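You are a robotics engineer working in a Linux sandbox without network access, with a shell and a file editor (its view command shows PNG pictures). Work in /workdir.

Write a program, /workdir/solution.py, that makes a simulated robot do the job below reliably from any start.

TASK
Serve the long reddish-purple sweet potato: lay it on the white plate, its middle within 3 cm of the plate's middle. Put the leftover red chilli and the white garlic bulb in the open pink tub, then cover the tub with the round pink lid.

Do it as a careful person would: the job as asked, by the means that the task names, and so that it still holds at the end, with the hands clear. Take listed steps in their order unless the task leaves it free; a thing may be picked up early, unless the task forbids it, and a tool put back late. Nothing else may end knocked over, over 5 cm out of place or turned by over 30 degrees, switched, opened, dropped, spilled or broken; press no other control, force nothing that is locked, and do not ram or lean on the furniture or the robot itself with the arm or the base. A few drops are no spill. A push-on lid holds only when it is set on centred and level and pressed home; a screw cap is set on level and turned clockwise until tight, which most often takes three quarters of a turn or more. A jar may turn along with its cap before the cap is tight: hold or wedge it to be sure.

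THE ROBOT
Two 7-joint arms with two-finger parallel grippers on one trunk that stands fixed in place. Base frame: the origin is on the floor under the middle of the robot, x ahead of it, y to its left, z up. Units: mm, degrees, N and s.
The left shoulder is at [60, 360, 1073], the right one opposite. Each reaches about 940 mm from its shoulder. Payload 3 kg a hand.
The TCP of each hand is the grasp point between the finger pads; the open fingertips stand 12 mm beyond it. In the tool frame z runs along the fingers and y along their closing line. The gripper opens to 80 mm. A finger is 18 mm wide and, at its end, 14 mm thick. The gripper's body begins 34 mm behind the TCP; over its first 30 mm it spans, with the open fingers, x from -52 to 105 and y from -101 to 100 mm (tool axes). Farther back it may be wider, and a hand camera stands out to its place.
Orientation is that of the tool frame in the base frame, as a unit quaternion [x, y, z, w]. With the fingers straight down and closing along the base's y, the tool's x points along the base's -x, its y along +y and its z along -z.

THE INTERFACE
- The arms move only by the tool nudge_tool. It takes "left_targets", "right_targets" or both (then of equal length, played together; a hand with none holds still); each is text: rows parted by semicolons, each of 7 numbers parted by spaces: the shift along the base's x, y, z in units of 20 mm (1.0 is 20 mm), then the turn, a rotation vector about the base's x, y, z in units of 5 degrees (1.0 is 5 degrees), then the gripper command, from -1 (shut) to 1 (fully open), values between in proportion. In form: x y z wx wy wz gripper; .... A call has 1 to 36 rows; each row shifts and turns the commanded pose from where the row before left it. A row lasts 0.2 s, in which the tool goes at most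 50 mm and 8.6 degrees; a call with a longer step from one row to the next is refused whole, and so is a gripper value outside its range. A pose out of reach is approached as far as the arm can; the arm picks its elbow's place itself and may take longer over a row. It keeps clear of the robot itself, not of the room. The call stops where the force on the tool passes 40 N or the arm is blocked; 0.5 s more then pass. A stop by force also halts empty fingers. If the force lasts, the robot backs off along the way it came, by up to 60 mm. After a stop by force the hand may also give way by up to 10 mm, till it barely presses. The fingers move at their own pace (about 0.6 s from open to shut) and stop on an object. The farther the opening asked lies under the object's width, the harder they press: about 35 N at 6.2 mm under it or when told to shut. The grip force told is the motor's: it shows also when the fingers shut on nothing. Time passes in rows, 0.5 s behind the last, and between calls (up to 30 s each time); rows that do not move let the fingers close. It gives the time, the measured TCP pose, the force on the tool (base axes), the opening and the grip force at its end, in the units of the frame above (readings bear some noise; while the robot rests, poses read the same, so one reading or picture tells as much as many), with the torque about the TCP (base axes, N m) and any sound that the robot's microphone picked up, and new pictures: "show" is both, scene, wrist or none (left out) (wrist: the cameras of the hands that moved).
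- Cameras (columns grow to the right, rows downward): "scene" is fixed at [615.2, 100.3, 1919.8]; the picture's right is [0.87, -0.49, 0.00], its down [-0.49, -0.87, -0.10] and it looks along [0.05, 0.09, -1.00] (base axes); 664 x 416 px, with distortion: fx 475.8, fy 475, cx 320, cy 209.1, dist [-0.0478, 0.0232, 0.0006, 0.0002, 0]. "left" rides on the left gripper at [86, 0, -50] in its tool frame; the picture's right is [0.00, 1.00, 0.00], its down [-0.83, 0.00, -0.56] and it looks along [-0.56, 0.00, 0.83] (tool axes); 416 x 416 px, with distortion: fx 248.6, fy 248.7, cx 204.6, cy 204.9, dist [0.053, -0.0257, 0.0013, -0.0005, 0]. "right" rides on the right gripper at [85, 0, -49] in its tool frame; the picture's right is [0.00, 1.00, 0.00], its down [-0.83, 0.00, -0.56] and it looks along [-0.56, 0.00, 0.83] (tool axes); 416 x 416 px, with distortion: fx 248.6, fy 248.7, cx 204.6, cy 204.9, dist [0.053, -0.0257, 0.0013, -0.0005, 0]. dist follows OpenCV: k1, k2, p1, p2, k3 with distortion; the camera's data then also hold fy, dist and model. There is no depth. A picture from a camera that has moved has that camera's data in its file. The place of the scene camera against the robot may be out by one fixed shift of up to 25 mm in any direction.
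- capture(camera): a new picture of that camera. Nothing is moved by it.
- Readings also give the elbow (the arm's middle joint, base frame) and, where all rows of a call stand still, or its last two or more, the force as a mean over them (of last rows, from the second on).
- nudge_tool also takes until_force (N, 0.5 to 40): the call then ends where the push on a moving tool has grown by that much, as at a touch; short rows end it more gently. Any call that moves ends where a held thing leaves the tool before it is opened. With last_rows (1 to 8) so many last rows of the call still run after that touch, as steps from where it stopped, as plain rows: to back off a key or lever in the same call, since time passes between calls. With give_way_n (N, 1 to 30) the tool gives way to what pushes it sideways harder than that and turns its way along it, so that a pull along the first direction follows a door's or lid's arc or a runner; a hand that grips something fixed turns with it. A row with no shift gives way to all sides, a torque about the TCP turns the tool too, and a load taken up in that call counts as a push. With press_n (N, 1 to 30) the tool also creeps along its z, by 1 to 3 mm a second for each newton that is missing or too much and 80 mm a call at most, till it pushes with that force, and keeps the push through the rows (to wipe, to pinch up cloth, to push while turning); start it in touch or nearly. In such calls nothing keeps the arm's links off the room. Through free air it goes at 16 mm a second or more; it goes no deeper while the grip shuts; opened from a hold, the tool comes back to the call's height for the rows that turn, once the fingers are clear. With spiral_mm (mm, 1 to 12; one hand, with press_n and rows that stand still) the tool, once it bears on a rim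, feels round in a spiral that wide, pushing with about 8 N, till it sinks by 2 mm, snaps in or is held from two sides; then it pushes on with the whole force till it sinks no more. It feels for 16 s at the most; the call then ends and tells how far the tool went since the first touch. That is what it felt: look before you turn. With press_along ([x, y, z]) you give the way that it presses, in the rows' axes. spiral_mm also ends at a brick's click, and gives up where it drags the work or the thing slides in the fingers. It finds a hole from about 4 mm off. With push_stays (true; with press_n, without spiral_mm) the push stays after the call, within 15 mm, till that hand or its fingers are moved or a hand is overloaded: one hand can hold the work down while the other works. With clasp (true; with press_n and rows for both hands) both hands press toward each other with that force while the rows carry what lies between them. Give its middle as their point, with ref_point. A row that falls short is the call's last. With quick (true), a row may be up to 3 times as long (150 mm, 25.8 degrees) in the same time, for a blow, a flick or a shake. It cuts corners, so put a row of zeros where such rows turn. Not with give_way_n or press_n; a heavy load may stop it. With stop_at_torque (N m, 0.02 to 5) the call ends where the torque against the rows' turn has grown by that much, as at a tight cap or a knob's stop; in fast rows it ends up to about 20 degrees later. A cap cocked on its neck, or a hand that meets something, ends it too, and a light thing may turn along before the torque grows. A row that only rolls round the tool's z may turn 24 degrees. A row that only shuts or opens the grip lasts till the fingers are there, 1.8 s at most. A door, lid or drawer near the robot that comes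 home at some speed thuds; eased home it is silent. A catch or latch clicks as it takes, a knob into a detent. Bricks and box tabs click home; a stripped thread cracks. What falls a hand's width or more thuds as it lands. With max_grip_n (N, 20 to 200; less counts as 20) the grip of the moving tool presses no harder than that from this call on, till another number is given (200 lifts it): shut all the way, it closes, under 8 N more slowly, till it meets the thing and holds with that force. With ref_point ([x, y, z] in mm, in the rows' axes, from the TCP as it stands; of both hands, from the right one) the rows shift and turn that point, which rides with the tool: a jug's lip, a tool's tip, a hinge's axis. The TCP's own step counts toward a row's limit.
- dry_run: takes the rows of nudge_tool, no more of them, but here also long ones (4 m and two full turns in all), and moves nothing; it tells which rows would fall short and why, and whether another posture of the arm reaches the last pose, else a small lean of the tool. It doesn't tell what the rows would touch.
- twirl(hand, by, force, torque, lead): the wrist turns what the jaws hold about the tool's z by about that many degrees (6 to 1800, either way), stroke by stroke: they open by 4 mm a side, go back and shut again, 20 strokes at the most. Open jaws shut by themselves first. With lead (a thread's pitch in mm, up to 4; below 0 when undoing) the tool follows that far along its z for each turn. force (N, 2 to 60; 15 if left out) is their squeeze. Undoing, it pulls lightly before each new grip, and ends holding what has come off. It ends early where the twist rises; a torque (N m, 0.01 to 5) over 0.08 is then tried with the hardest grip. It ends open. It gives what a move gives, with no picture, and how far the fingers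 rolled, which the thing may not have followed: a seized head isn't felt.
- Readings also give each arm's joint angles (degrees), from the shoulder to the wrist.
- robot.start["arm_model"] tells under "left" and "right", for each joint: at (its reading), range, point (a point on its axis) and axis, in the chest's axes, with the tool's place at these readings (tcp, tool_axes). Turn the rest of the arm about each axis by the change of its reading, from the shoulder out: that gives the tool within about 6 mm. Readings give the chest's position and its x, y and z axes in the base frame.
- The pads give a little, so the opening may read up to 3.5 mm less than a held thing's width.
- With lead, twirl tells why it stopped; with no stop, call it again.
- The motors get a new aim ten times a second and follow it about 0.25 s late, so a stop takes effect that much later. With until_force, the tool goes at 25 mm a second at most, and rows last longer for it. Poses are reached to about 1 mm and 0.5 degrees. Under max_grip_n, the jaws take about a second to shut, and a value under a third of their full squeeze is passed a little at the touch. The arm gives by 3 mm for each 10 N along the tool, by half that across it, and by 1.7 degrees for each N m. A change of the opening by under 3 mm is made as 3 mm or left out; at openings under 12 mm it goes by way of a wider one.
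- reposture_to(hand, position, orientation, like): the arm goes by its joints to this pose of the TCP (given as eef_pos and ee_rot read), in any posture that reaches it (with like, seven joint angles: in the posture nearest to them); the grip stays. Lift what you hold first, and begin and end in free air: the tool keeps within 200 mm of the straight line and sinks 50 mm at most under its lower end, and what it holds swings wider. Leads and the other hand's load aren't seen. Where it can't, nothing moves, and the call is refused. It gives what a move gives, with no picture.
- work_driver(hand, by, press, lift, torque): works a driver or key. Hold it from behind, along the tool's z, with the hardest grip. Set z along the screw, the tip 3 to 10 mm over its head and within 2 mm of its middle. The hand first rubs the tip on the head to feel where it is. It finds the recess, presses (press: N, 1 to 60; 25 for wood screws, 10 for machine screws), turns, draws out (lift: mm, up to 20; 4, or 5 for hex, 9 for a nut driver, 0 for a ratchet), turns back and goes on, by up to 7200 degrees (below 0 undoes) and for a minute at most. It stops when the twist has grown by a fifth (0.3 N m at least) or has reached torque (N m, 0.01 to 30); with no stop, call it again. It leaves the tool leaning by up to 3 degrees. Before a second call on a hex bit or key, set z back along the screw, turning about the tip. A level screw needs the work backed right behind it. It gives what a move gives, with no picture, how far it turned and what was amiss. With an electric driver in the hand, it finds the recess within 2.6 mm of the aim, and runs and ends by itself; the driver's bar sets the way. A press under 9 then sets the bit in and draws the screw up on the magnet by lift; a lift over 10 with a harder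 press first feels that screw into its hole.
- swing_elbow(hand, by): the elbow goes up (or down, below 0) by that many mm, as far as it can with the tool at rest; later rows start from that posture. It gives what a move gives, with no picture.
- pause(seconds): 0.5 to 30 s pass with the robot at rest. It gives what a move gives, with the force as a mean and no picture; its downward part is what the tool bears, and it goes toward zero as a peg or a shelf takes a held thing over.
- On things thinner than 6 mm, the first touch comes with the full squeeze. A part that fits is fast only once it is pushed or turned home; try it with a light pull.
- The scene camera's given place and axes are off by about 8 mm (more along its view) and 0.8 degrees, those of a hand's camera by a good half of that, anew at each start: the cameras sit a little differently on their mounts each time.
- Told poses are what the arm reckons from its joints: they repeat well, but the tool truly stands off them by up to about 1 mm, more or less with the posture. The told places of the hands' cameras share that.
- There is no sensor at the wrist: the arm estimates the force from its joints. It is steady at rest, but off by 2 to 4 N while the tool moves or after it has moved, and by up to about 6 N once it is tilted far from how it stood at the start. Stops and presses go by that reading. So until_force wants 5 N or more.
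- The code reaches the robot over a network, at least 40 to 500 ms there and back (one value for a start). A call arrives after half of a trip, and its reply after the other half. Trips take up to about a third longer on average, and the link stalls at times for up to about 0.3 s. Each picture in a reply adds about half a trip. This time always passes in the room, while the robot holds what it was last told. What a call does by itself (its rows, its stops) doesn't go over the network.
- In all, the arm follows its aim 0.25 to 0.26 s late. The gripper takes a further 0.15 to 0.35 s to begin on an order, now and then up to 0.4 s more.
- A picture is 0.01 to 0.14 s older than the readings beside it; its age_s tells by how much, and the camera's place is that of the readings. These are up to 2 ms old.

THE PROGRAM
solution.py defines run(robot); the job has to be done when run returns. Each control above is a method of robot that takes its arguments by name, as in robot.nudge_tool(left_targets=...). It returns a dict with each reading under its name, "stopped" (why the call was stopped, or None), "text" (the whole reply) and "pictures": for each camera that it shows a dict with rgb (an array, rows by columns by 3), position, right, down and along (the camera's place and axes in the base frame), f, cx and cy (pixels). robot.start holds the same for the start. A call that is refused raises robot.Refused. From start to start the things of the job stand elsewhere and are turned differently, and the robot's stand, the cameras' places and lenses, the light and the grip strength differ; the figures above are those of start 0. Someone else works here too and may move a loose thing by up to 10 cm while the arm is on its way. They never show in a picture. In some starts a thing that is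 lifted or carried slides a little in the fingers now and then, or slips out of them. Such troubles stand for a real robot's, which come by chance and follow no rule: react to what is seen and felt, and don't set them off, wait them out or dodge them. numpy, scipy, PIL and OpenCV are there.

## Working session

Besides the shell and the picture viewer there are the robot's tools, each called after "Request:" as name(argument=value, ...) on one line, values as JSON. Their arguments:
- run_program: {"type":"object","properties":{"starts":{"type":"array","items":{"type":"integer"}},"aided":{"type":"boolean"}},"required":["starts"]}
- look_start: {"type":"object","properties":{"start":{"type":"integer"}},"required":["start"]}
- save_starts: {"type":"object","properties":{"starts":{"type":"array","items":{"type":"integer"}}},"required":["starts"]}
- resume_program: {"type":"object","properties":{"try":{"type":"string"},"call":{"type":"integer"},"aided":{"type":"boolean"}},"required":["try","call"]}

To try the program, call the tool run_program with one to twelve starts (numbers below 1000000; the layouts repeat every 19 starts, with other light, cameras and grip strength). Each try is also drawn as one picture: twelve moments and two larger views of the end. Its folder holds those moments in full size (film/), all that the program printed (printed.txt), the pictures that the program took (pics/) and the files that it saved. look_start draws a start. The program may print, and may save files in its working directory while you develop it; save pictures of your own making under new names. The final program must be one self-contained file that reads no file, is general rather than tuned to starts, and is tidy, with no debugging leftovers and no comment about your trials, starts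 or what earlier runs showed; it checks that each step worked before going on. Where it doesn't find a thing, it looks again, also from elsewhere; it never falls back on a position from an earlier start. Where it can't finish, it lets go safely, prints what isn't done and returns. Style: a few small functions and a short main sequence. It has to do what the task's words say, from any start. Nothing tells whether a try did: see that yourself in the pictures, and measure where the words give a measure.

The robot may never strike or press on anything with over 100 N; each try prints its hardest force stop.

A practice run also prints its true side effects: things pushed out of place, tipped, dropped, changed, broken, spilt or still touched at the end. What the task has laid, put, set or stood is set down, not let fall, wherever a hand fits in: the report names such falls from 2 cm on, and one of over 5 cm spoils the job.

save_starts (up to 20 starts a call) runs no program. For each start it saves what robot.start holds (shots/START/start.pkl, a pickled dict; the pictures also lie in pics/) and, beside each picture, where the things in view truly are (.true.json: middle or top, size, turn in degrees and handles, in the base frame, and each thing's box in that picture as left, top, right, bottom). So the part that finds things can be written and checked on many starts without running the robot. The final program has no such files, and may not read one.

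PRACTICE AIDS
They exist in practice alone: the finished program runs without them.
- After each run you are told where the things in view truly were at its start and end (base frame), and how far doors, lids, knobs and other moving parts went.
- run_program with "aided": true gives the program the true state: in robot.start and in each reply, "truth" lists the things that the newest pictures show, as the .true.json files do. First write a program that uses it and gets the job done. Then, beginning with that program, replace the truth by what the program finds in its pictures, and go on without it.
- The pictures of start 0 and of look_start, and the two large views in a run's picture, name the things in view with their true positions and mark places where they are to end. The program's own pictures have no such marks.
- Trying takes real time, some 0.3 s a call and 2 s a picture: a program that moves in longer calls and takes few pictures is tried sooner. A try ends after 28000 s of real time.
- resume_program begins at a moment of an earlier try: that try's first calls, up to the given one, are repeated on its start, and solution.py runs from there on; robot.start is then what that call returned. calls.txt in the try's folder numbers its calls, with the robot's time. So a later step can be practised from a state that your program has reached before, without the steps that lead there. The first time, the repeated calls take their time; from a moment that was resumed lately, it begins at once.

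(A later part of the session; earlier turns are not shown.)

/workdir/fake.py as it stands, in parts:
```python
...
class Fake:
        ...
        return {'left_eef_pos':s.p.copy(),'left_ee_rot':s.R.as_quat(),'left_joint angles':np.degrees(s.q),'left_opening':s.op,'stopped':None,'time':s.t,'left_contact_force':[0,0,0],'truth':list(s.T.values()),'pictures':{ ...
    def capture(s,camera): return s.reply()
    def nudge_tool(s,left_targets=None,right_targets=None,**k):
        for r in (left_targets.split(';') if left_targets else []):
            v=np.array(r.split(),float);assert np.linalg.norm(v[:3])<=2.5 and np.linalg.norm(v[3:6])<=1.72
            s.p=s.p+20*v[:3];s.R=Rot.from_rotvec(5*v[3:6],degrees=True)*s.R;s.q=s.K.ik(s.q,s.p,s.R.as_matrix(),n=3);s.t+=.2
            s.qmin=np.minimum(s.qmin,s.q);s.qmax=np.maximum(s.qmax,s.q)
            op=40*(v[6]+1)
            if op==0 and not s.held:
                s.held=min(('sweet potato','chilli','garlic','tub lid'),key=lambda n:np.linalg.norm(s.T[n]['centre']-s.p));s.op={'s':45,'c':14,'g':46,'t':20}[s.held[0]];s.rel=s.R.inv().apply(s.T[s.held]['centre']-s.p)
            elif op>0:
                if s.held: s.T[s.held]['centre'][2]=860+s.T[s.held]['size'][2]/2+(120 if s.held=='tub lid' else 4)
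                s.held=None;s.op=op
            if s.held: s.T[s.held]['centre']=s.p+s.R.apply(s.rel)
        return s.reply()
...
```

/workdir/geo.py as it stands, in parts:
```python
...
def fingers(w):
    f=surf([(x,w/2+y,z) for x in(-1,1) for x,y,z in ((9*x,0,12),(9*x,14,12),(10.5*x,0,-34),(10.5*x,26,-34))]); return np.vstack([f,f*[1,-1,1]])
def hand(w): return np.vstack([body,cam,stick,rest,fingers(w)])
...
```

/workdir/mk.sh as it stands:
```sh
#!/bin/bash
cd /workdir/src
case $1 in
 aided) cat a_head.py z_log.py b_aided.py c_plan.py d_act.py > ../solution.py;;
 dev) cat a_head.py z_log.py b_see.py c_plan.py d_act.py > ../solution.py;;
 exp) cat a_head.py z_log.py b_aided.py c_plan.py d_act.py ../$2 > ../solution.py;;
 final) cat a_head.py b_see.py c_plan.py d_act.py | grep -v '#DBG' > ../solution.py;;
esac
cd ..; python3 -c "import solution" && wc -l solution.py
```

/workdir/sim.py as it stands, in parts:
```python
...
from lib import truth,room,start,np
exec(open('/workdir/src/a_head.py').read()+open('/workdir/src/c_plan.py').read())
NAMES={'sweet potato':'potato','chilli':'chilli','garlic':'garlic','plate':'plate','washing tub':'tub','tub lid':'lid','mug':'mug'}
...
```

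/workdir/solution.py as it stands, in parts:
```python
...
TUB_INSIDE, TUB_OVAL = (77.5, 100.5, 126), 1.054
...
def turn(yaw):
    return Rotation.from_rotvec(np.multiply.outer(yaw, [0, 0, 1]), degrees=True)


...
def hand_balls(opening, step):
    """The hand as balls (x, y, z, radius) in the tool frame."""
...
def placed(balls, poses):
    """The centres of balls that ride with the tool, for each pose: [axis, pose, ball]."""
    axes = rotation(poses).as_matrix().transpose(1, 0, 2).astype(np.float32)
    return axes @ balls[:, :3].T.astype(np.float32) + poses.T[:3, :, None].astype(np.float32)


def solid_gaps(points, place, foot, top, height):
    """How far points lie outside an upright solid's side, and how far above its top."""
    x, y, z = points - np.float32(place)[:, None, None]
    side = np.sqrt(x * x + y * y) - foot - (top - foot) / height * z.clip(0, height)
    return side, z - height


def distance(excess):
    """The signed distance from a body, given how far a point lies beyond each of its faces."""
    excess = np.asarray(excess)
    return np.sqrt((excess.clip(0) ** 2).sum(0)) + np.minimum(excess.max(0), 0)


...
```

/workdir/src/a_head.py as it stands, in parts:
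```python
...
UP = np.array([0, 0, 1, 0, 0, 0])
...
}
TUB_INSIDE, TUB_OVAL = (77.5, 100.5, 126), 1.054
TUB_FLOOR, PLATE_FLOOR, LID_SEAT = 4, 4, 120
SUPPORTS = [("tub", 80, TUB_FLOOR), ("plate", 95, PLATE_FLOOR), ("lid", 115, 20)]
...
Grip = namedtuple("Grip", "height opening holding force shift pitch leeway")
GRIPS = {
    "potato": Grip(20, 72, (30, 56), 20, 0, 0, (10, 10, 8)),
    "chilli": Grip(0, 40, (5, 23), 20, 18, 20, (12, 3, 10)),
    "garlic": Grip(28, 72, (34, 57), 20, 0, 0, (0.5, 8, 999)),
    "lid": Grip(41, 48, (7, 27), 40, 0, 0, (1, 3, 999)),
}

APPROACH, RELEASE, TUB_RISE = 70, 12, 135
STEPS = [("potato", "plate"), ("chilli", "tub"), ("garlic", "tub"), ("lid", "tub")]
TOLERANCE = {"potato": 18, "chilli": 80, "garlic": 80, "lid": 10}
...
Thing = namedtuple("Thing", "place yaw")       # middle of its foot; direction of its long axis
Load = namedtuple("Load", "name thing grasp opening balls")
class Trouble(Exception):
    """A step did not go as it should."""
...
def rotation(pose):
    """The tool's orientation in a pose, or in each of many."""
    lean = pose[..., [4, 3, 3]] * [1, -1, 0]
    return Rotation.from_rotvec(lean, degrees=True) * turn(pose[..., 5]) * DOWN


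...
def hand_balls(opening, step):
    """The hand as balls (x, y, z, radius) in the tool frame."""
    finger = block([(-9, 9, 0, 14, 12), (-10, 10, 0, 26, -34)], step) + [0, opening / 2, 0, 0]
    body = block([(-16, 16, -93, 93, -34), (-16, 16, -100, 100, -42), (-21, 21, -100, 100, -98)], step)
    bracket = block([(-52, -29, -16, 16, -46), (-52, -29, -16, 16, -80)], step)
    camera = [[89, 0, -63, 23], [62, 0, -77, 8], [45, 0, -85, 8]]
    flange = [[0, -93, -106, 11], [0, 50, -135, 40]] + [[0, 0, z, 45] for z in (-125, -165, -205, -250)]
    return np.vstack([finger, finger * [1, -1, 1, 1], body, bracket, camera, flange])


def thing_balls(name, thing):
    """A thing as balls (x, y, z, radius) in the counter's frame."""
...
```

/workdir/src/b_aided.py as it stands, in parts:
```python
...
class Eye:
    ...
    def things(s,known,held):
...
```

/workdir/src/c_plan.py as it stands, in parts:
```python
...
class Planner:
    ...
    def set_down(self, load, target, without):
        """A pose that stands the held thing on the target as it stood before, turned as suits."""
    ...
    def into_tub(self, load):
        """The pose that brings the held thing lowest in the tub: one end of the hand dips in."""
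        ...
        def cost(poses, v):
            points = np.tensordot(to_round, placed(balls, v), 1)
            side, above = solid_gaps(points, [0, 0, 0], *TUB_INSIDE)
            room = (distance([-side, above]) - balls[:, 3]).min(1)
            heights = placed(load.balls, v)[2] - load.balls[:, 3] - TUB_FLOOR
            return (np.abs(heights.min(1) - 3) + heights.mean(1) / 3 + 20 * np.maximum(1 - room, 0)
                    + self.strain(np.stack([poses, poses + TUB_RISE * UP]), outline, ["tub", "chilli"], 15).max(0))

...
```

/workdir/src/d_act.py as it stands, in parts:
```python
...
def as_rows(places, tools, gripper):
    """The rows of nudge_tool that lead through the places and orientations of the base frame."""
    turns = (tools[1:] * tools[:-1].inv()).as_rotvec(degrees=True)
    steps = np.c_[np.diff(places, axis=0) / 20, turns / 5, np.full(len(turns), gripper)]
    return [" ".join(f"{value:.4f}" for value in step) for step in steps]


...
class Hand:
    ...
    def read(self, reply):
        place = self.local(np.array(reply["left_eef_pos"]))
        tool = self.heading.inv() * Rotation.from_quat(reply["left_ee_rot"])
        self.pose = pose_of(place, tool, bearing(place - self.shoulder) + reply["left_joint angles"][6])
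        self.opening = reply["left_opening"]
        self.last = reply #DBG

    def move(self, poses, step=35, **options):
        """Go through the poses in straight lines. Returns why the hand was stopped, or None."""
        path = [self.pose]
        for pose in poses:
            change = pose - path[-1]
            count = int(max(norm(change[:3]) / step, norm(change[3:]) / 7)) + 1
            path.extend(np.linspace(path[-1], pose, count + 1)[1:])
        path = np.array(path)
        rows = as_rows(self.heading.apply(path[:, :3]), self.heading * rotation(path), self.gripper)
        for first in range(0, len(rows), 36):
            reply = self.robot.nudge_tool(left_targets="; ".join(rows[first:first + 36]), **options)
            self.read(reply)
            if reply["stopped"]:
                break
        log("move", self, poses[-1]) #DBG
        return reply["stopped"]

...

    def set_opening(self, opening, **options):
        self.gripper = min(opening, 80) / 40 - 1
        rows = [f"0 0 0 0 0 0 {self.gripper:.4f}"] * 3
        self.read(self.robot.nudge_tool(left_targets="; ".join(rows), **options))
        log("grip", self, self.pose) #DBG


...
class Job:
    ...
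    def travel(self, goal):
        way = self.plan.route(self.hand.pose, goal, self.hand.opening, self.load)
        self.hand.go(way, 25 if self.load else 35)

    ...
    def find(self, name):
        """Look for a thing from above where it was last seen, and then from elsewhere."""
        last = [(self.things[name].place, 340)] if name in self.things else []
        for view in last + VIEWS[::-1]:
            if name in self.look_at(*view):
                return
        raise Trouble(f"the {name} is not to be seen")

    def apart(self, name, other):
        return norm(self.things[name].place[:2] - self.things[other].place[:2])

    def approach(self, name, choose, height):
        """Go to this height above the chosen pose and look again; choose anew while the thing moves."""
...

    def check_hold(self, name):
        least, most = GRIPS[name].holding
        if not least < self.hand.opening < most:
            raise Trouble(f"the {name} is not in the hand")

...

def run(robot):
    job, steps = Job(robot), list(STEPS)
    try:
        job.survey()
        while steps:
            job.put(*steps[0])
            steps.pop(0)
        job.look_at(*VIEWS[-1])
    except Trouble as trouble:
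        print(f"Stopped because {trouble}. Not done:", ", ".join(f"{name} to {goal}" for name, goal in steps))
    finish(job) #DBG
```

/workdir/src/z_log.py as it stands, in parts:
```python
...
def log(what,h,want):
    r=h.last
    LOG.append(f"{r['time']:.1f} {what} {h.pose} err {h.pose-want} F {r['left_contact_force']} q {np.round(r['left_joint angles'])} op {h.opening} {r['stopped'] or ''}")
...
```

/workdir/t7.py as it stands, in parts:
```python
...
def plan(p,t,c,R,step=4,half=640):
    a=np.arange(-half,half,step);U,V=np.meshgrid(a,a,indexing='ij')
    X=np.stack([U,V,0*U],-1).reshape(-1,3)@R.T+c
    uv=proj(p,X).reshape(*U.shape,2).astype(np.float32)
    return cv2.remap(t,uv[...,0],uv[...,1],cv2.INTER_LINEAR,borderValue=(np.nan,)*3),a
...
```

View /workdir/start0/pics/000_scene.png

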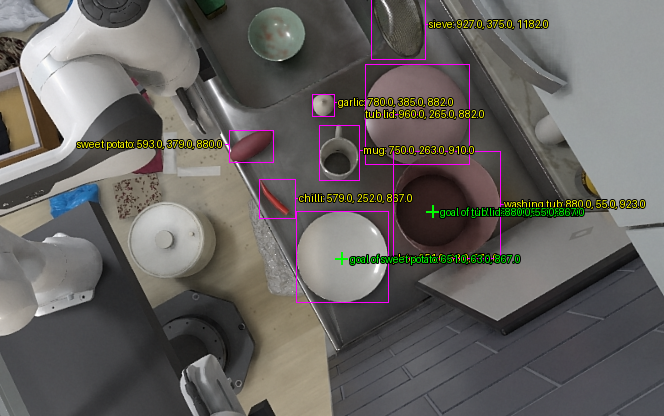

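```bash
cd /workdir && ./mk.sh aided && cat > t20.py <<'E'
from solution import *
np.set_printoptions(precision=1,suppress=True,linewidth=200)
D=[((349.2,113.9,67.9,19.4,-26.5,-165),(314,164),75.4,(316,153)),
((327.8,199.9,57.3,16.8,26.1,-201.3),(316,153),79.9,(314,165)),
((350.8,136.7,57,28.2,-10.2,-115),(311,164),75.8,(313,163)),
((315.3,114.8,69,24.7,-31.8,-180.4),(310,168),73.4,(310,165)),
((311.2,121.7,54.9,10.2,-30.4,-164.9),(307,174),70.8,(307,172)),
((332,134.6,59,29.9,-22.1,-150.2),(302,179),73.7,(301,178)),
((343.7,169.3,60.2,25.3,-0.5,-89.8),(302,179),78.7,(305,179))]
to_round=np.diag([1/TUB_OVAL,1,1])@turn(90).as_matrix()
def rep(p,t,op):
    b=hand_balls(op,2);b=b[b[:,2]>-140]
    v=np.array([p],float);v[0,:2]-=t
    P=placed(b,v);pts=np.tensordot(to_round,P,1)
    side,above=solid_gaps(pts,[0,0,0],*TUB_INSIDE)
    room=(distance([-side,above])-b[:,3])[0]
    out=''
    for nm,m in (('fing',b[:,2]>-33.9),('b+',(b[:,2]<=-34)&(b[:,1]>0)),('b-',(b[:,2]<=-34)&(b[:,1]<=0))):
        i=np.where(m)[0][room[m].argmin()]
        out+=f' | {nm} {room[i]:.1f} at {b[i,:3].round()} z {P[2,0,i]:.0f}'
    return out
for p,t1,op,t2 in D:
    print('touch',rep(p,t1,30));print('  stall',rep(np.add(p,[0,0,4,0,0,0]),t2,op))
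E
python3 t20.py; ls runs/010_start11 runs/010_start11/pics | head -50
```

```text
593 solution.py
touch  | fing 1.1 at [ 9. 29. 12.] z 74 | b+ 4.4 at [-16.  73. -34.] z 130 | b- -10.5 at [ 89.   0. -63.] z 138
  stall  | fing -3.6 at [ 9. 52. 12.] z 90 | b+ 13.4 at [-16.  78. -34.] z 137 | b- -6.4 at [ 89.   0. -63.] z 142
touch  | fing 11.9 at [ -9. -29.  12.] z 61 | b+ 2.6 at [   0.   50. -135.] z 148 | b- -0.6 at [ 89.   0. -63.] z 120
  stall  | fing 5.1 at [ -9. -54.  12.] z 77 | b+ -3.9 at [-21. 100. -98.] z 93 | b- -4.6 at [ 89.   0. -63.] z 124
touch  | fing 9.4 at [-9. 29. 12.] z 61 | b+ -0.4 at [-16.  80. -34.] z 126 | b- -1.4 at [ 89.   0. -63.] z 116
  stall  | fing -4.9 at [-9. 52. 12.] z 76 | b+ 3.7 at [-16.  78. -34.] z 129 | b- -2.4 at [   0.  -93. -106.] z 107
touch  | fing 9.8 at [-9. 29. 12.] z 71 | b+ 0.4 at [-16.  75. -34.] z 126 | b- 5.0 at [   0.  -93. -106.] z 103
  stall  | fing -2.3 at [-9. 51. 12.] z 86 | b+ 4.9 at [-16.  75. -34.] z 130 | b- 3.0 at [   0.  -93. -106.] z 107
touch  | fing 8.1 at [-9. 29. 12.] z 60 | b+ 0.6 at [-16.  80. -34.] z 126 | b- -4.5 at [ 89.   0. -63.] z 111
  stall  | fing -3.5 at [-9. 49. 12.] z 75 | b+ 4.4 at [-16.  80. -34.] z 130 | b- -3.9 at [ 89.   0. -63.] z 115
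touch  | fing 7.6 at [-9. 29. 12.] z 63 | b+ 0.5 at [-16.  80. -34.] z 127 | b- 2.1 at [   0.  -93. -106.] z 92
  stall  | fing -6.5 at [-9. 51. 12.] z 79 | b+ 4.1 at [-16.  78. -34.] z 129 | b- 2.6 at [ 89.   0. -63.] z 135
touch  | fing 13.6 at [-9. 29. 12.] z 62 | b+ -0.7 at [-16.  80. -34.] z 125 | b- -1.4 at [ 89.   0. -63.] z 116
  stall  | fing -2.3 at [-9. 53. 12.] z 76 | b+ 3.5 at [-16.  80. -34.] z 129 | b- -2.7 at [   0.  -93. -106.] z 120
runs/010_start11:
calls.txt
film
film.png
pics
printed.txt
probe.pkl
solution.py

runs/010_start11/pics:
000_left.json
000_left.png
000_right.json
000_right.png
000_scene.json
000_scene.png
003_scene.json
003_scene.png
005_left.json
005_left.png
009_left.json
009_left.png
012_left.json
012_left.png
016_left.json
016_left.png
026_left.json
026_left.png
029_left.json
029_left.png
034_left.json
034_left.png
044_left.json
044_left.png
046_left.json
046_left.png
051_left.json
051_left.png
062_left.json
062_left.png
065_left.json
065_left.png
070_left.json
070_left.png
080_left.json
080_left.png
083_left.json
083_left.png
088_left.json
088_left.png
```

```bash
cd /workdir && cat fn.sh; grep -n "" runs/009_start0/log.txt | cut -c1-230 | sed -n 28,62p; cat runs/009_start0/printed.txt
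```

```text
show () 
{ 
    python3 - "$@" <<'E'
import sys,re
L=open(f'/workdir/runs/{sys.argv[1]}/log.txt').read().split('\n');a,b=float(sys.argv[2]),float(sys.argv[3]);t=0
for l in L:
    if l[0]!=' ': t=float(l.split()[0])
    if a<=t<=b: print(re.sub(r' +',' ',l).replace('err [0. 0. 0. 0. 0. 0.]','').replace('; the commanded pose is now the measured one','').replace('(left hand)','')[:290])
E

}
28:   SEEN chilli [349.  123.    5.5] was [337. 159.   4.] tilt 90
29:   SEEN tub [332. 161.   0.] was [337. 159.   0.] tilt 0
30:83.7 grip [ 251.4  186.1  250.6   34.3   -8.3 -187.9] err [0. 0. 0. 0. 0. 0.] F [0.7, 1.5, -0.9] q [  14.   26.    9.   89.  -16.   30. -157.] op 71.8 
31:89.1 move [ 236.7  489.3   98.5   -0.3   -2.9 -131.3] err [-0.3  0.3  0.5  0.2  0.2 -0. ] F [-0.3, 1.1, -1.3] q [  -3.   37.   -0.   81.    3.   62. -136.] op 71.8 
32:90.0 move [ 236.4  488.5   97.    -0.6   -3.3 -131.4] err [-0.6 -0.5 -1.  -0.1 -0.2 -0.1] F [0.5, 0.0, -1.2] q [  -3.   37.    0.   81.    4.   63. -136.] op 71.8 
33:93.4 move [ 236.7  488.4   28.3   -0.4   -2.8 -131.4] err [-0.3 -0.6  0.3  0.2  0.3 -0.1] F [0.8, -1.2, 0.1] q [  -1.   42.   -2.   83.    5.   55. -137.] op 71.8 
34:96.0 grip [ 236.7  488.4   28.8   -0.4   -3.  -131.4] err [0. 0. 0. 0. 0. 0.] F [0.2, -1.1, -0.1] q [  -1.   42.   -2.   83.    5.   55. -137.] op 49.6 
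35:97.7 move [ 236.4  488.4   48.7   -0.4   -3.  -131.4] err [-0.3  0.  -0.1  0.   0.   0. ] F [-0.4, -0.1, -2.3] q [  -1.   41.   -1.   83.    4.   57. -136.] op 49.6 
36:105.3 move [ 337.9  111.5  201.2   24.5  -31.6 -179. ] err [-0.2  0.4  0.6 -0.   0.3 -0.1] F [0.8, -1.3, -1.0] q [  12.   60.   20.   42.    7.   46. -165.] op 49.6 
37:106.2 move [ 338.1  111.3  200.1   24.3  -32.1 -178.9] err [ 0.   0.2 -0.5 -0.2 -0.2  0. ] F [1.0, -1.8, -2.3] q [  12.   60.   20.   41.    7.   46. -165.] op 49.6 
38:112.6 move [ 338.8  111.3   68.1   24.3  -32.1 -178.9] err [ 0.7  0.2  4.5 -0.2 -0.2  0. ] F [1.8, -1.1, -2.9] q [  11.   68.   22.   48.    7.   33. -170.] op 49.6 stopped in row 28 (left hand): the force on the tool changed b
39:114.2 grip [ 338.5  111.2   68.5   24.2  -31.4 -178.8] err [0. 0. 0. 0. 0. 0.] F [1.2, -1.5, -1.5] q [  11.   68.   21.   48.    7.   34. -170.] op 58.5 
40:117.8 move [ 338.1  111.5  202.8   24.6  -31.7 -179. ] err [-0.4  0.3 -0.7  0.4 -0.3 -0.2] F [1.4, -1.8, -4.0] q [  12.   60.   21.   42.    5.   46. -165.] op 58.8 
41:119.5 move [ 247.5  185.5  251.    34.1   -7.7 -188.9] err [-0.2  0.6 -0.2  0.3  0.  -0. ] F [2.4, -0.6, -4.1] q [  15.   26.    8.   90.  -15.   31. -158.] op 59.2 
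42:   SEEN chilli [238.  232.  203.5] was [349.  123.    5.5] tilt 75
43:   SEEN tub [239. 234. 206.] was [332. 161.   0.] tilt 30
44:   SEEN garlic [248. 200. 188.] was [332. 161.   4.] tilt 32
45:121.5 grip [ 248.   185.2  251.2   34.    -7.9 -188.8] err [0. 0. 0. 0. 0. 0.] F [2.2, -0.4, -2.5] q [  15.   26.    8.   90.  -15.   31. -158.] op 47.7 
46:124.1 grip [ 248.   185.2  251.2   34.    -7.9 -188.8] err [0. 0. 0. 0. 0. 0.] F [2.2, -0.5, -2.6] q [  15.   26.    8.   90.  -15.   31. -158.] op 69.6 
47:125.9 move [ 247.8  184.9  300.8   34.    -7.9 -188.8] err [-0.2 -0.3 -0.4  0.   0.   0. ] F [0.9, 0.1, -4.0] q [  14.   24.    9.   85.  -14.   37. -159.] op 69.6 
48:131.4 move [ 279.6  466.6  250.3   43.9  -14.7 -163.2] err [-0.6 -0.4  0.6 -0.3 -0.1 -0.3] F [1.5, -1.0, -1.0] q [  -1.   21.    1.   99.   41.   19. -197.] op 69.6 
49:   SEEN chilli [420.  194.    7.5] was [238.  232.  203.5] tilt 89
50:   SEEN tub [404. 185.  30.] was [239. 234. 206.] tilt 82
51:   SEEN garlic [417. 158.   0.] was [248. 200. 188.] tilt 141
52:133.7 grip [ 280.   467.2  249.5   43.8  -14.6 -163.2] err [0. 0. 0. 0. 0. 0.] F [1.5, -0.8, -1.7] q [  -1.   21.    2.   99.   41.   19. -197.] op 49.6 
53:143.2 move [417.1 369.1 111.4  36.1  -2.9  47.1] err [ 0.1 -1.   0.4 -0.  -0.4  0.1] F [2.1, -0.6, -1.5] q [ 22.  72. -40.  40.  46.  41.  40.] op 49.6 
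54:144.1 move [416.8 369.9 110.2  35.8  -2.4  46.9] err [-0.2 -0.2 -0.8 -0.3  0.2 -0.1] F [2.0, -1.3, -2.0] q [ 22.  72. -41.  40.  46.  41.  40.] op 49.6 
55:147.3 move [416.5 370.7  55.3  36.2  -2.6  46.9] err [-0.5  0.6 14.3  0.  -0.1 -0.2] F [2.7, -0.6, 0.1] q [ 21.  76. -38.  40.  46.  36.  39.] op 49.6 stopped in row 13 (left hand): the force on the tool changed by as much as w
56:148.9 grip [416.8 370.2  60.   36.3  -2.4  46.8] err [0. 0. 0. 0. 0. 0.] F [4.4, -2.1, 5.5] q [ 21.  76. -38.  40.  46.  37.  39.] op 71.0 
57:150.8 move [416.8 370.4 105.   36.3  -2.6  46.9] err [ 0.   0.2 -5.  -0.1 -0.1  0.1] F [1.9, -0.6, -0.7] q [ 22.  71. -39.  41.  45.  40.  40.] op 71.8 
58:159.6 move [ 295.1  358.8  232.5   43.1    4.3 -173.7] err [0.5 0.4 1.1 0.2 0.2 0.3] F [0.9, 0.2, -1.8] q [  20.   26.  -14.   96.  -14.   17. -152.] op 71.8 
59:   SEEN lid [411. 376.   0.] was [417. 369.   0.] tilt 0
60:162.1 grip [ 295.   358.8  232.4   43.1    4.3 -173.6] err [0. 0. 0. 0. 0. 0.] F [0.9, 0.3, -1.8] q [  20.   26.  -14.   96.  -14.   17. -152.] op 48.5 
61:171.5 move [ 411.4  379.7  113.4   33.6  -10.2 -193.3] err [ 0.4  1.2  2.4 -0.2 -0.3 -0.1] F [1.9, -0.1, -2.0] q [  -1.   64.   12.   45.   -3.   37. -190.] op 48.5 
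62:172.3 move [ 410.3  377.4  109.    33.8   -9.9 -193.5] err [-0.7 -1.1 -2.  -0.1  0.1 -0.3] F [-0.2, -0.2, -1.2] q [  -1.   64.   12.   47.   -4.   36. -190.] op 48.5 
   SEEN chilli [349.  123.    5.5] was [337. 159.   4.] tilt 90
   SEEN tub [332. 161.   0.] was [337. 159.   0.] tilt 0
   SEEN chilli [238.  232.  203.5] was [349.  123.    5.5] tilt 75
   SEEN tub [239. 234. 206.] was [332. 161.   0.] tilt 30
   SEEN garlic [248. 200. 188.] was [332. 161.   4.] tilt 32
Trying again: no clear pose in reach to take the lid.
   SEEN chilli [420.  194.    7.5] was [238.  232.  203.5] tilt 89
   SEEN tub [404. 185.  30.] was [239. 234. 206.] tilt 82
   SEEN garlic [417. 158.   0.] was [248. 200. 188.] tilt 141
Trying again: something is in the way of the fingers at the lid.
   SEEN lid [411. 376.   0.] was [417. 369.   0.] tilt 0
Trying again: no clear pose in reach to set the lid down.
Trying again: the lid is not in the hand.
   SEEN lid [376. 424.   0.] was [413. 382.   0.] tilt 0
Trying again: no clear pose in reach to set the lid down.
Stopped because the lid would not go to the tub. Not done: lid to tub
```

```bash
cd /workdir && . fn.sh; for s in 5 8; do grep -n -B3 -A3 "grip.*op \(5[4-9]\|6[0-4]\)\." runs/009_start$s/log.txt | cut -c1-200 | tail -12; grep "SEEN tub" runs/009_start$s/log.txt; done; cat >> t20.py <<'E'
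print()
for op in (49.6,58.5,61.6): print(op,rep((338.5,111.2,68.5,24.2,-31.4,-178.8),(332,161),op))
E
python3 t20.py | tail -3
```

```text
35-107.3 move [ 349.3  113.8  192.1   18.9  -27.3 -164.9] err [ 0.  -0.2  0.4  0.1  0.1  0. ] F [1.2, 2.0, -0.7] q [  16.   49.   10.   58.   15.   47. -152.] op 48.6 
36-108.2 move [ 349.1  113.7  191.8   18.8  -27.3 -165. ] err [-0.2 -0.3  0.1  0.1  0.1 -0.1] F [1.4, 2.2, -1.0] q [  16.   49.   10.   58.   15.   47. -152.] op 48.6 
37-114.7 move [ 349.2  114.1   58.4   18.7  -27.2 -164.9] err [-0.1  0.1  3.7 -0.   0.2  0. ] F [-0.1, 1.4, 1.5] q [  16.   57.   10.   62.   18.   34. -158.] op 48.6 stopped in row 28 (left hand): th
38:118.7 grip [ 349.2  114.1   58.3   18.6  -27.2 -164.9] err [0. 0. 0. 0. 0. 0.] F [0.3, 1.7, 0.7] q [  16.   57.   10.   62.   18.   35. -158.] op 56.6 
39-122.1 move [ 349.3  113.8  192.1   18.7  -27.2 -165. ] err [ 0.1 -0.3 -1.2  0.1 -0.  -0.1] F [2.1, 0.6, -2.9] q [  16.   49.   10.   57.   14.   47. -152.] op 57.0 
40-123.8 move [ 249.3  187.6  250.8   34.6   -8.3 -189.2] err [ 0.4  0.7  0.2 -0.1 -0.1 -0.1] F [2.9, 0.3, -1.0] q [  23.   17.   -0.  103.  -12.   25. -158.] op 57.3 
41-   SEEN chilli [256.  196.  195.5] was [356.  113.    3.5] tilt 47
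   SEEN tub [241. 232. 212.] was [337. 161.   0.] tilt 36
   SEEN tub [329. 156.  29.] was [241. 232. 212.] tilt 82
36-111.2 move [ 339.7  210.3  190.9   16.3   26.3 -201.1] err [ 0.2  0.   0.1 -0.3  0.2  0.1] F [1.5, -1.7, -2.7] q [  66.  -25.  -84.  124.  -61.   71. -146.] op 48.2 
37-112.2 move [ 339.6  210.1  190.7   16.6   25.8 -200.9] err [ 0.1 -0.2 -0.1  0.  -0.4  0.2] F [1.8, -0.2, -2.1] q [  65.  -26.  -84.  124.  -61.   70. -146.] op 48.2 
38-118.6 move [ 339.8  209.8   58.7   16.8   26.3 -201.4] err [ 0.2 -0.5  4.9  0.2  0.2 -0.3] F [1.1, 0.4, -2.7] q [  86.  -32. -108.  128.  -76.   64. -133.] op 48.2 stopped in row 28 (left hand): th
39:120.2 grip [ 339.4  210.1   58.7   16.7   26.1 -201.4] err [0. 0. 0. 0. 0. 0.] F [1.4, 0.9, -1.2] q [  85.  -32. -108.  128.  -75.   64. -133.] op 59.8 
40-123.6 move [ 339.2  210.1  192.7   16.8   26.3 -201.4] err [-0.2  0.1 -1.   0.1  0.2 -0. ] F [0.2, 1.7, -1.1] q [  65.  -25.  -83.  124.  -61.   71. -146.] op 60.2 
41-125.4 move [ 244.4  184.1  254.    34.2   -6.  -184.1] err [-0.5 -0.8  0.5  0.2 -0.1  0.4] F [5.1, 3.1, -1.5] q [  32.  -54.  -54.  149.  -72.   52. -118.] op 60.2 
42-   SEEN tub [325.  166.8   0. ] was [329.9 163.2   0. ] tilt 0
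   SEEN tub [329.9 163.2   0. ] was [337. 159.   0.] tilt 0
   SEEN tub [325.  166.8   0. ] was [329.9 163.2   0. ] tilt 0
49.6  | fing 5.8 at [-9. 39. 12.] z 76 | b+ 2.4 at [-16.  76. -34.] z 128 | b- 2.1 at [   0.  -93. -106.] z 102
58.5  | fing 2.6 at [-9. 43. 12.] z 78 | b+ 2.4 at [-16.  76. -34.] z 128 | b- 2.1 at [   0.  -93. -106.] z 102
61.6  | fing 1.5 at [-9. 45. 12.] z 79 | b+ 2.4 at [-16.  76. -34.] z 128 | b- 2.1 at [   0.  -93. -106.] z 102
```

```bash
cd /workdir && python3 - <<'E'
import re
p='src/a_head.py';s=open(p).read()
s=s.replace("(77.5, 100.5, 126), 1.054","(75, 98, 126), 1.054").replace("TUB_FLOOR, PLATE_FLOOR, LID_SEAT = 4, 4, 120","TUB_FLOOR, PLATE_FLOOR, LID_SEAT = 4, 4, 126").replace("APPROACH, RELEASE, TUB_RISE = 70, 12, 135","APPROACH, RELEASE, TUB_RISE = 70, 8, 135")
s=s.replace('"garlic": Grip(28,','"garlic": Grip(26,')
s=s.replace("camera = [[89, 0, -63, 23],","camera = [[89, 0, -63, 22],")
open(p,'w').write(s)
p='src/c_plan.py';s=open(p).read()
s=s.replace("20 * np.maximum(1 - room, 0)","20 * np.maximum(-room, 0)")
open(p,'w').write(s)
p='src/d_act.py';s=open(p).read()
a=s.index("    def move(self, poses");b=s.index("    def set_opening")
s=s[:a]+'''    def path(self, poses, step):
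        """The poses after each row, on straight lines through the given ones."""
        path = [self.pose]
        for pose in poses:
            change = pose - path[-1]
            count = int(max(norm(change[:3]) / step, norm(change[3:]) / 7)) + 1
            path.extend(np.linspace(path[-1], pose, count + 1)[1:])
        return path[1:]

    def move(self, poses, step=35, **options):
        """Go through the poses. Returns why the hand was stopped, or None."""
        path = np.array([self.pose] + self.path(poses, step))
        rows = as_rows(self.heading.apply(path[:, :3]), self.heading * rotation(path), self.gripper)
        for first in range(0, len(rows), 36):
            reply = self.robot.nudge_tool(left_targets="; ".join(rows[first:first + 36]), **options)
            self.read(reply)
            if reply["stopped"]:
                break
        log("move", self, poses[-1]) #DBG
        return reply["stopped"]

    def go(self, poses, step=35):
        """Go through free air."""
        stopped = self.move(poses, step)
        if stopped or norm(self.pose - poses[-1]) > 12:
            raise Trouble(f"the hand did not get where it was to go ({stopped or 'out of reach'})")

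    def sweep(self, poses, step):
        """Go a long way in stages, and bring the elbow back up after each: turns make it sink."""
        path = self.path(poses, step)
        stages = int(np.abs(np.diff([self.pose] + path, axis=0)[:, 3:]).sum() / 90) + 1
        for stage in np.array_split(path, stages):
            self.go(stage, 50)
            self.read(self.robot.swing_elbow(hand="left", by=300))
            log("swing", self, stage[-1]) #DBG

    def feel(self, pose):
        """Go slowly toward a pose until something is touched twice. Returns the way that is left."""
        for _ in range(4):
            before = self.pose
            if not self.move([pose], step=5, until_force=6) or norm(self.pose - before) < 3:
                break
        return norm(self.pose[:3] - pose[:3])

    def rise(self, height, step=15):
        self.go([self.pose + height * UP], step)

'''+s[b:]
s=s.replace("        self.hand.go(way, 25 if self.load else 35)","        self.hand.sweep(way, 25 if self.load else 35)")
a=s.index("    def check_hold");b=s.index("def run(robot)")
s=s[:a]+'''    def holds(self, name):
        least, most = GRIPS[name].holding
        return least < self.hand.opening < most

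    def check_hold(self, name):
        if not self.holds(name):
            raise Trouble(f"the {name} is not in the hand")

    def pick(self, name):
        grip = GRIPS[name]
        self.hand.set_opening(grip.opening)
        grasp = self.approach(name, lambda: self.plan.grasp(name), APPROACH)
        if self.hand.feel(grasp) > 5:
            raise Trouble(f"something is in the way of the fingers at the {name}")
        self.hand.set_opening(0, max_grip_n=grip.force)
        self.check_hold(name)
        thing, grasp = self.things.pop(name), self.hand.pose
        balls = thing_balls(name, thing)
        balls[:, :3] = rotation(grasp).inv().apply(balls[:, :3] - grasp[:3])
        self.load = Load(name, thing, grasp, self.hand.opening, balls)
        self.hand.rise(20, step=8)
        self.check_hold(name)

    def unload(self, place):
        """Note that the thing that was held is now at about this place."""
        load, self.load = self.load, None
        self.things[load.name] = Thing(place, load.thing.yaw + self.hand.pose[5] - load.grasp[5])

    def set_on(self, goal, height):
        """Set the held thing on the middle of another."""
        def choose():
            return self.plan.set_down(self.load, self.things[goal].place + [0, 0, height], [goal])

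        pose = self.approach(goal, choose, 45)
        self.check_hold(self.load.name)
        self.hand.feel(pose - 12 * UP)
        self.hand.set_opening(self.hand.opening + 22)
        self.unload(self.things[goal].place + [0, 0, height])
        self.hand.rise(APPROACH)

    def set_into_tub(self):
        """Let the held thing go as low in the tub as the hand gets; leave with narrow fingers."""
        pose = self.approach("tub", lambda: self.plan.into_tub(self.load), TUB_RISE)
        self.check_hold(self.load.name)
        if self.hand.feel(pose - 2 * UP) > 9:
            self.hand.go([pose + TUB_RISE * UP], step=10)
            raise Trouble("the hand does not get down into the tub")
        held = self.hand.opening
        for widen in (RELEASE, 2 * RELEASE, 3 * RELEASE):
            self.hand.set_opening(held + widen)
            self.hand.set_opening(held - 8)
            if self.hand.opening < held - 5:
                break
            self.hand.rise(3)
        self.unload(self.things["tub"].place + [0, 0, TUB_FLOOR])
        self.hand.go([pose + TUB_RISE * UP], step=10)

    def back_off(self):
        """After a mishap: keep what is still held, else open the hand, and draw back."""
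        if self.load and not self.holds(self.load.name):
            self.unload(self.hand.pose[:3] * [1, 1, 0])
        elif not self.load:
            self.hand.set_opening(self.hand.opening + 10)
        if self.hand.pose[2] < 110:
            self.hand.move([self.hand.pose + 60 * UP], step=10)

    def let_go(self):
        """Lower what is still held until it is borne, open the hand and draw it back."""
        if self.load:
            self.hand.feel(self.hand.pose - (self.hand.pose[2] - 10) * UP)
            self.hand.set_opening(self.hand.opening + 22)
            self.hand.move([self.hand.pose + 60 * UP], step=10)

    def put(self, name, goal):
        """Bring a thing to its goal, and see that it is there; try again after a mishap."""
        for _ in range(6):
            try:
                if not self.load:
                    self.pick(name)
                if goal == "plate":
                    self.set_on(goal, PLATE_FLOOR)
                elif name == "lid":
                    self.set_on(goal, LID_SEAT)
                else:
                    self.set_into_tub()
            except Trouble as trouble:
                print(f"Trying again: {trouble}.")
                self.back_off()
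            if not self.load:
                self.find(name)
                if self.apart(name, goal) < TOLERANCE[name]:
                    return
        raise Trouble(f"the {name} would not go to the {goal}")


'''+s[b:]
s=s.replace('''for name, goal in steps))
    finish''','''for name, goal in steps))
        job.let_go()
    finish''')
open(p,'w').write(s)
p='fake.py';s=open(p).read()
s=s.replace("    def capture(s,camera)","    def swing_elbow(s,**k): return s.reply()\n    def capture(s,camera)")
s=s.replace("if op==0 and not s.held:","if op==0 and not s.held and s.p[2]<915:")
s=s.replace("(120 if","(126 if")
open(p,'w').write(s)
E
./mk.sh aided && time python3 fake.py 0 5 8 11 | cut -c1-200
```

```text
634 solution.py
   SEEN chilli [349. 104.   4.] was [337. 159.   4.] tilt 0
   SEEN garlic [370.3 198.2   4. ] was [337. 159.   4.] tilt 14
0 cpu 23 sim 85 [  -6.  -13.   -4.   41.  -26.   21. -184.] [ 21.  72.  24. 138.  27. 110.  -5.]
   SEEN chilli [354.  105.7   4. ] was [337. 159.   4.] tilt 0
   SEEN garlic [347.4 107.9   4. ] was [337. 159.   4.] tilt 14
5 cpu 16 sim 96 [  -6.  -37.  -46.   53.  -23.   21. -187.] [ 49.  70.  20. 146.  27. 106.  46.]
   SEEN chilli [349.5 206.5   4. ] was [337. 159.   4.] tilt 0
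   SEEN garlic [353.2 207.6   4. ] was [337. 159.   4.] tilt 14
8 cpu 18 sim 100 [ -29.  -84. -196.  123.  -80.    5. -160.] [165.  72.  -3. 164.  -2.  93.  53.]
   SEEN chilli [347.  106.8   4. ] was [337. 159.   4.] tilt 0
   SEEN garlic [353.4 207.5   4. ] was [337. 159.   4.] tilt 14
11 cpu 16 sim 92 [   0.  -46. -143.   78.  -39.   21. -206.] [141.  79.   6. 154.  73.  97.  16.]
real	1m14.174s
user	1m47.856s
sys	0m9.755s
```

Request:
run_program(starts=[0,5,8,11], aided=true)

```text
start 0: the program ran to its end; ended at 179 s after 101 calls; force stops 0; side effects: chilli was let fall 4 cm into its place; picture: runs/011_start0/film.png
truly, at the start (base frame, mm): sweet potato middle [593.0, 379.0, 880.0], turned 1.0 degrees; plate middle [651.0, 63.0, 871.0], turned -97.0 degrees; chilli middle [579.0, 252.0, 867.0], turned 104.0 degrees; washing tub middle [880.0, 55.0, 923.0], turned -90.0 degrees; garlic middle [780.0, 385.0, 882.0], turned 17.0 degrees; tub lid middle [960.0, 265.0, 882.0], turned -90.0 degrees; sieve middle [927.0, 375.0, 1182.0], turned -90.0 degrees; mug middle [750.0, 263.0, 910.0], turned 60.0 degrees
truly, at the end (base frame, mm): sweet potato middle [651.0, 63.0, 884.0], turned 19.0 degrees; plate middle [651.0, 63.0, 871.0], turned -97.0 degrees; washing tub middle [878.0, 58.0, 923.0], turned -89.0 degrees; tub lid middle [877.0, 56.0, 1008.0], turned -102.0 degrees; sieve middle [927.0, 375.0, 1182.0], turned -90.0 degrees; mug middle [750.0, 263.0, 910.0], turned 60.0 degrees; chopping board middle [925.0, -91.0, 1090.0], turned 180.0 degrees
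truly, parts that move: right sink door turns from 0 (shut) to 95 (open) degrees: 0 at the start, 0 to 0 on the way, 0 at the end; corner cupboard door turns from 0 (shut) to 95 (open) degrees: 0 at the start, 0 to 0 on the way, 0 at the end
   SEEN chilli [357.  121.    5.5] was [337. 159.   4.] tilt 90
   SEEN garlic [352. 106.  19.] was [337. 161.   4.] tilt 33

start 5: the program ran to its end; ended at 202 s after 109 calls; force stops 0; side effects: none; picture: runs/011_start5/film.png
truly, at the start (base frame, mm): sweet potato middle [617.0, 403.0, 880.0], turned 1.0 degrees; plate middle [610.0, 80.0, 871.0], turned -90.0 degrees; chilli middle [573.0, 319.0, 867.0], turned -44.0 degrees; washing tub middle [830.0, 55.0, 923.0], turned -90.0 degrees; garlic middle [774.0, 403.0, 882.0], turned 1.0 degrees; tub lid middle [910.0, 265.0, 882.0], turned -90.0 degrees
truly, at the end (base frame, mm): sweet potato middle [610.0, 81.0, 884.0], turned 21.0 degrees; plate middle [610.0, 80.0, 871.0], turned -90.0 degrees; washing tub middle [828.0, 55.0, 923.0], turned -88.0 degrees; tub lid middle [828.0, 51.0, 1008.0], turned -126.0 degrees; sieve middle [876.0, 375.0, 1182.0], turned -90.0 degrees; mug middle [700.0, 263.0, 910.0], turned 60.0 degrees; fridge freezer door middle [558.0, -568.0, 1265.0], turned to 0.0 degrees (shut 0.0, open 112.0); chopping board middle [875.0, -91.0, 1090.0], turned 180.0 degrees
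truly, parts that move: right sink door turns from 0 (shut) to 95 (open) degrees: 0 at the start, 0 to 0 on the way, 0 at the end; corner cupboard door turns from 0 (shut) to 95 (open) degrees: 0 at the start, 0 to 0 on the way, 0 at the end; fridge freezer door turns from 0 (shut) to 112 (open) degrees: 0 at the start, 0 to 0 on the way, 0 at the end
   SEEN chilli [351.  112.    3.5] was [337. 159.   4.] tilt 0
   SEEN garlic [351. 103.  16.] was [335. 159.   4.] tilt 13

start 8: the program ran to its end; ended at 207 s after 114 calls; force stops 0; side effects: chilli was let fall 3 cm into its place; picture: runs/011_start8/film.png
truly, at the start (base frame, mm): sweet potato middle [178.0, 743.0, 880.0], turned 46.0 degrees; plate middle [375.0, 488.0, 871.0], turned -45.0 degrees; chilli middle [190.0, 626.0, 867.0], turned -27.0 degrees; washing tub middle [548.0, 626.0, 923.0], turned -45.0 degrees; garlic middle [262.0, 833.0, 882.0], turned 46.0 degrees; tub lid middle [456.0, 831.0, 882.0], turned -45.0 degrees; fridge freezer door middle [796.0, -7.0, 1265.0], turned to 0.0 degrees (shut 0.0, open 112.0); chopping board middle [683.0, 555.0, 1090.0], turned -135.0 degrees; mug middle [309.0, 682.0, 910.0], turned 105.0 degrees; sieve middle [354.0, 885.0, 1182.0], turned -45.0 degrees
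truly, at the end (base frame, mm): sweet potato middle [374.0, 489.0, 884.0], turned -81.0 degrees; plate middle [375.0, 488.0, 871.0], turned -45.0 degrees; washing tub middle [539.0, 626.0, 923.0], turned -44.0 degrees; tub lid middle [545.0, 623.0, 1008.0], turned -81.0 degrees; mug middle [309.0, 682.0, 910.0], turned 105.0 degrees; sieve middle [354.0, 885.0, 1182.0], turned -45.0 degrees; chopping board middle [683.0, 555.0, 1090.0], turned -135.0 degrees
truly, parts that move: fridge freezer door turns from 0 (shut) to 112 (open) degrees: 0 at the start, 0 to 0 on the way, 0 at the end; right sink door turns from 0 (shut) to 95 (open) degrees: 0 at the start, 0 to 0 on the way, 0 at the end; corner cupboard door turns from 0 (shut) to 95 (open) degrees: 0 at the start, 0 to 0 on the way, 0 at the end
   SEEN chilli [356.8 208.5   3.5] was [337. 159.   4.] tilt 0
   SEEN tub [332.1 163.9   0. ] was [337. 159.   0.] tilt 0
   SEEN chilli [349.  175.3   3.5] was [356.8 208.5   3.5] tilt 0
   SEEN garlic [330.6 219.1   3. ] was [332.1 163.9   4. ] tilt 14
   SEEN lid [332.8 159.  126. ] was [331.3 166.1 126. ] tilt 0

start 11: the program crashed; ended at 143 s after 76 calls; force stops 0; side effects: veg is still touched; pink tub is still touched; veg was dropped, not set down; chilli was let fall 3 cm into its place; garlic was let fall 8 cm into its place; picture: runs/011_start11/film.png
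truly, at the start (base frame, mm): sweet potato middle [552.0, 482.0, 880.0], turned 1.0 degrees; plate middle [560.0, 180.0, 871.0], turned -90.0 degrees; chilli middle [521.0, 350.0, 867.0], turned 39.0 degrees; washing tub middle [780.0, 155.0, 923.0], turned -90.0 degrees; garlic middle [655.0, 495.0, 882.0], turned -22.0 degrees; tub lid middle [860.0, 365.0, 882.0], turned -90.0 degrees
truly, at the end (base frame, mm): sweet potato middle [560.0, 180.0, 884.0], turned 20.0 degrees; plate middle [560.0, 180.0, 871.0], turned -90.0 degrees; chilli middle [798.0, 113.0, 872.0], turned 27.0 degrees; washing tub middle [774.0, 157.0, 923.0], turned -91.0 degrees; garlic middle [798.0, 180.0, 886.0], turned -115.0 degrees; tub lid middle [860.0, 365.0, 882.0], turned -90.0 degrees; mug middle [650.0, 363.0, 910.0], turned 60.0 degrees; chopping board middle [825.0, 9.0, 1090.0], turned 180.0 degrees; fridge freezer door middle [508.0, -468.0, 1265.0], turned to 0.0 degrees (shut 0.0, open 112.0); sieve middle [827.0, 475.0, 1182.0], turned -90.0 degrees
truly, parts that move: fridge freezer door turns from 0 (shut) to 112 (open) degrees: 0 at the start, 0 to 0 on the way, 0 at the end; right sink door turns from 0 (shut) to 95 (open) degrees: 0 at the start, 0 to 0 on the way, 0 at the end; corner cupboard door turns from 0 (shut) to 95 (open) degrees: 0 at the start, 0 to 0 on the way, 0 at the end
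   SEEN chilli [ 59. 416.   0.] was [ 78. 354.   0.] tilt 0
   SEEN chilli [355.  115.    3.5] was [337. 159.   4.] tilt 0
   SEEN tub [331. 160.   0.] was [337. 159.   0.] tilt 0
Traceback (most recent call last):
  File "solution.py", line 628, in run
    job.put(*steps[0])
    ~~~~~~~^^^^^^^^^^^
  File "solution.py", line 612, in put
    self.set_into_tub()
    ~~~~~~~~~~~~~~~~~^^
  File "solution.py", line 578, in set_into_tub
    self.hand.set_opening(held - 8)
    ~~~~~~~~~~~~~~~~~~~~~^^^^^^^^^^
  File "solution.py", line 467, in set_opening
    self.read(self.robot.nudge_tool(left_targets="; ".join(rows), **options))
              ~~~~~~~~~~~~~~~~~~~~~^^^^^^^^^^^^^^^^^^^^^^^^^^^^^^^^^^^^^^^^^
Refused: -1.2 is not a number from -1 to 1
```

```bash
cd /workdir && tail -22 runs/011_start11/calls.txt | cut -c1-260; . fn.sh; show 009_start11 95 125
```

```text
54 102.1 s nudge_tool
55 103.1 s swing_elbow
56 103.3 s capture
57 105.5 s nudge_tool
58 109.8 s nudge_tool
59 110.9 s swing_elbow
60 112.8 s nudge_tool
61 114.1 s swing_elbow
62 114.2 s capture
63 115.3 s nudge_tool
64 118.8 s nudge_tool
65 121.2 s nudge_tool
66 122.5 s nudge_tool
67 127.8 s nudge_tool
68 128.8 s swing_elbow
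69 131.3 s nudge_tool
70 132.4 s swing_elbow
71 132.6 s capture
72 133.6 s nudge_tool
73 138.2 s nudge_tool
74 140.7 s nudge_tool
75 142.4 s nudge_tool
95.7 grip [ 362.9 113.2 60.2 27.4 -29. -169.4]  F [-0.7, -1.6, 2.0] q [ 33. 43. -18. 88. 70. 28. -204.] op 25.2 
99.2 move [ 362.4 113.5 194.1 27.4 -28.9 -169.4] err [-0.5 0.3 -1.1 -0. 0.1 -0. ] F [-1.3, -2.2, -0.6] q [ 38. 33. -26. 88. 57. 37. -189.] op 25.2 
101.2 move [ 248.8 178.4 251.6 34.9 -5.6 -184.5] err [ 0.1 0.3 0.1 0. -0.1 0. ] F [0.2, -1.9, 0.3] q [ 70. 7. -54. 121. 2. 20. -168.] op 25.2 
 SEEN chilli [360. 115. 3.5] was [337. 159. 4.] tilt 0
 SEEN tub [332. 161. 0.] was [337. 159. 0.] tilt 0
103.6 grip [ 248.8 178.1 251.6 34.9 -5.6 -184.5]  F [0.1, -2.4, 0.1] q [ 70. 7. -54. 121. 2. 20. -168.] op 72.2 
109.3 move [ 212.2 499.2 98.8 0.5 1.2 -109.1] err [ 0.2 0.2 0.8 -0.1 -0.1 0.1] F [-1.1, -0.8, 1.2] q [ 41. 31. -59. 111. 31. 55. -142.] op 72.2 
110.5 move [ 212. 499.2 98.3 0.5 1.2 -109.2] err [-0. 0.2 0.3 -0.1 -0.1 0. ] F [-0.4, -1.8, 0.9] q [ 41. 31. -59. 112. 31. 55. -142.] op 72.2 
114.2 move [ 212.1 498.3 27.2 0.5 1.7 -109.2] err [ 0.1 -0.7 -0.8 -0.1 0.4 0. ] F [-1.4, -1.7, 0.7] q [ 36. 37. -52. 113. 37. 48. -145.] op 72.2 
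116.7 grip [ 212.1 498.1 27.3 0.5 1.7 -109.2]  F [-1.5, -1.5, 0.4] q [ 36. 37. -52. 113. 37. 48. -145.] op 49.4 
118.1 move [ 211.8 498.2 46.9 0.5 1.7 -109.2] err [-0.3 0.1 -0.4 0. 0. 0. ] F [-0.6, -0.7, -1.7] q [ 37. 35. -53. 113. 35. 49. -144.] op 49.4 
```

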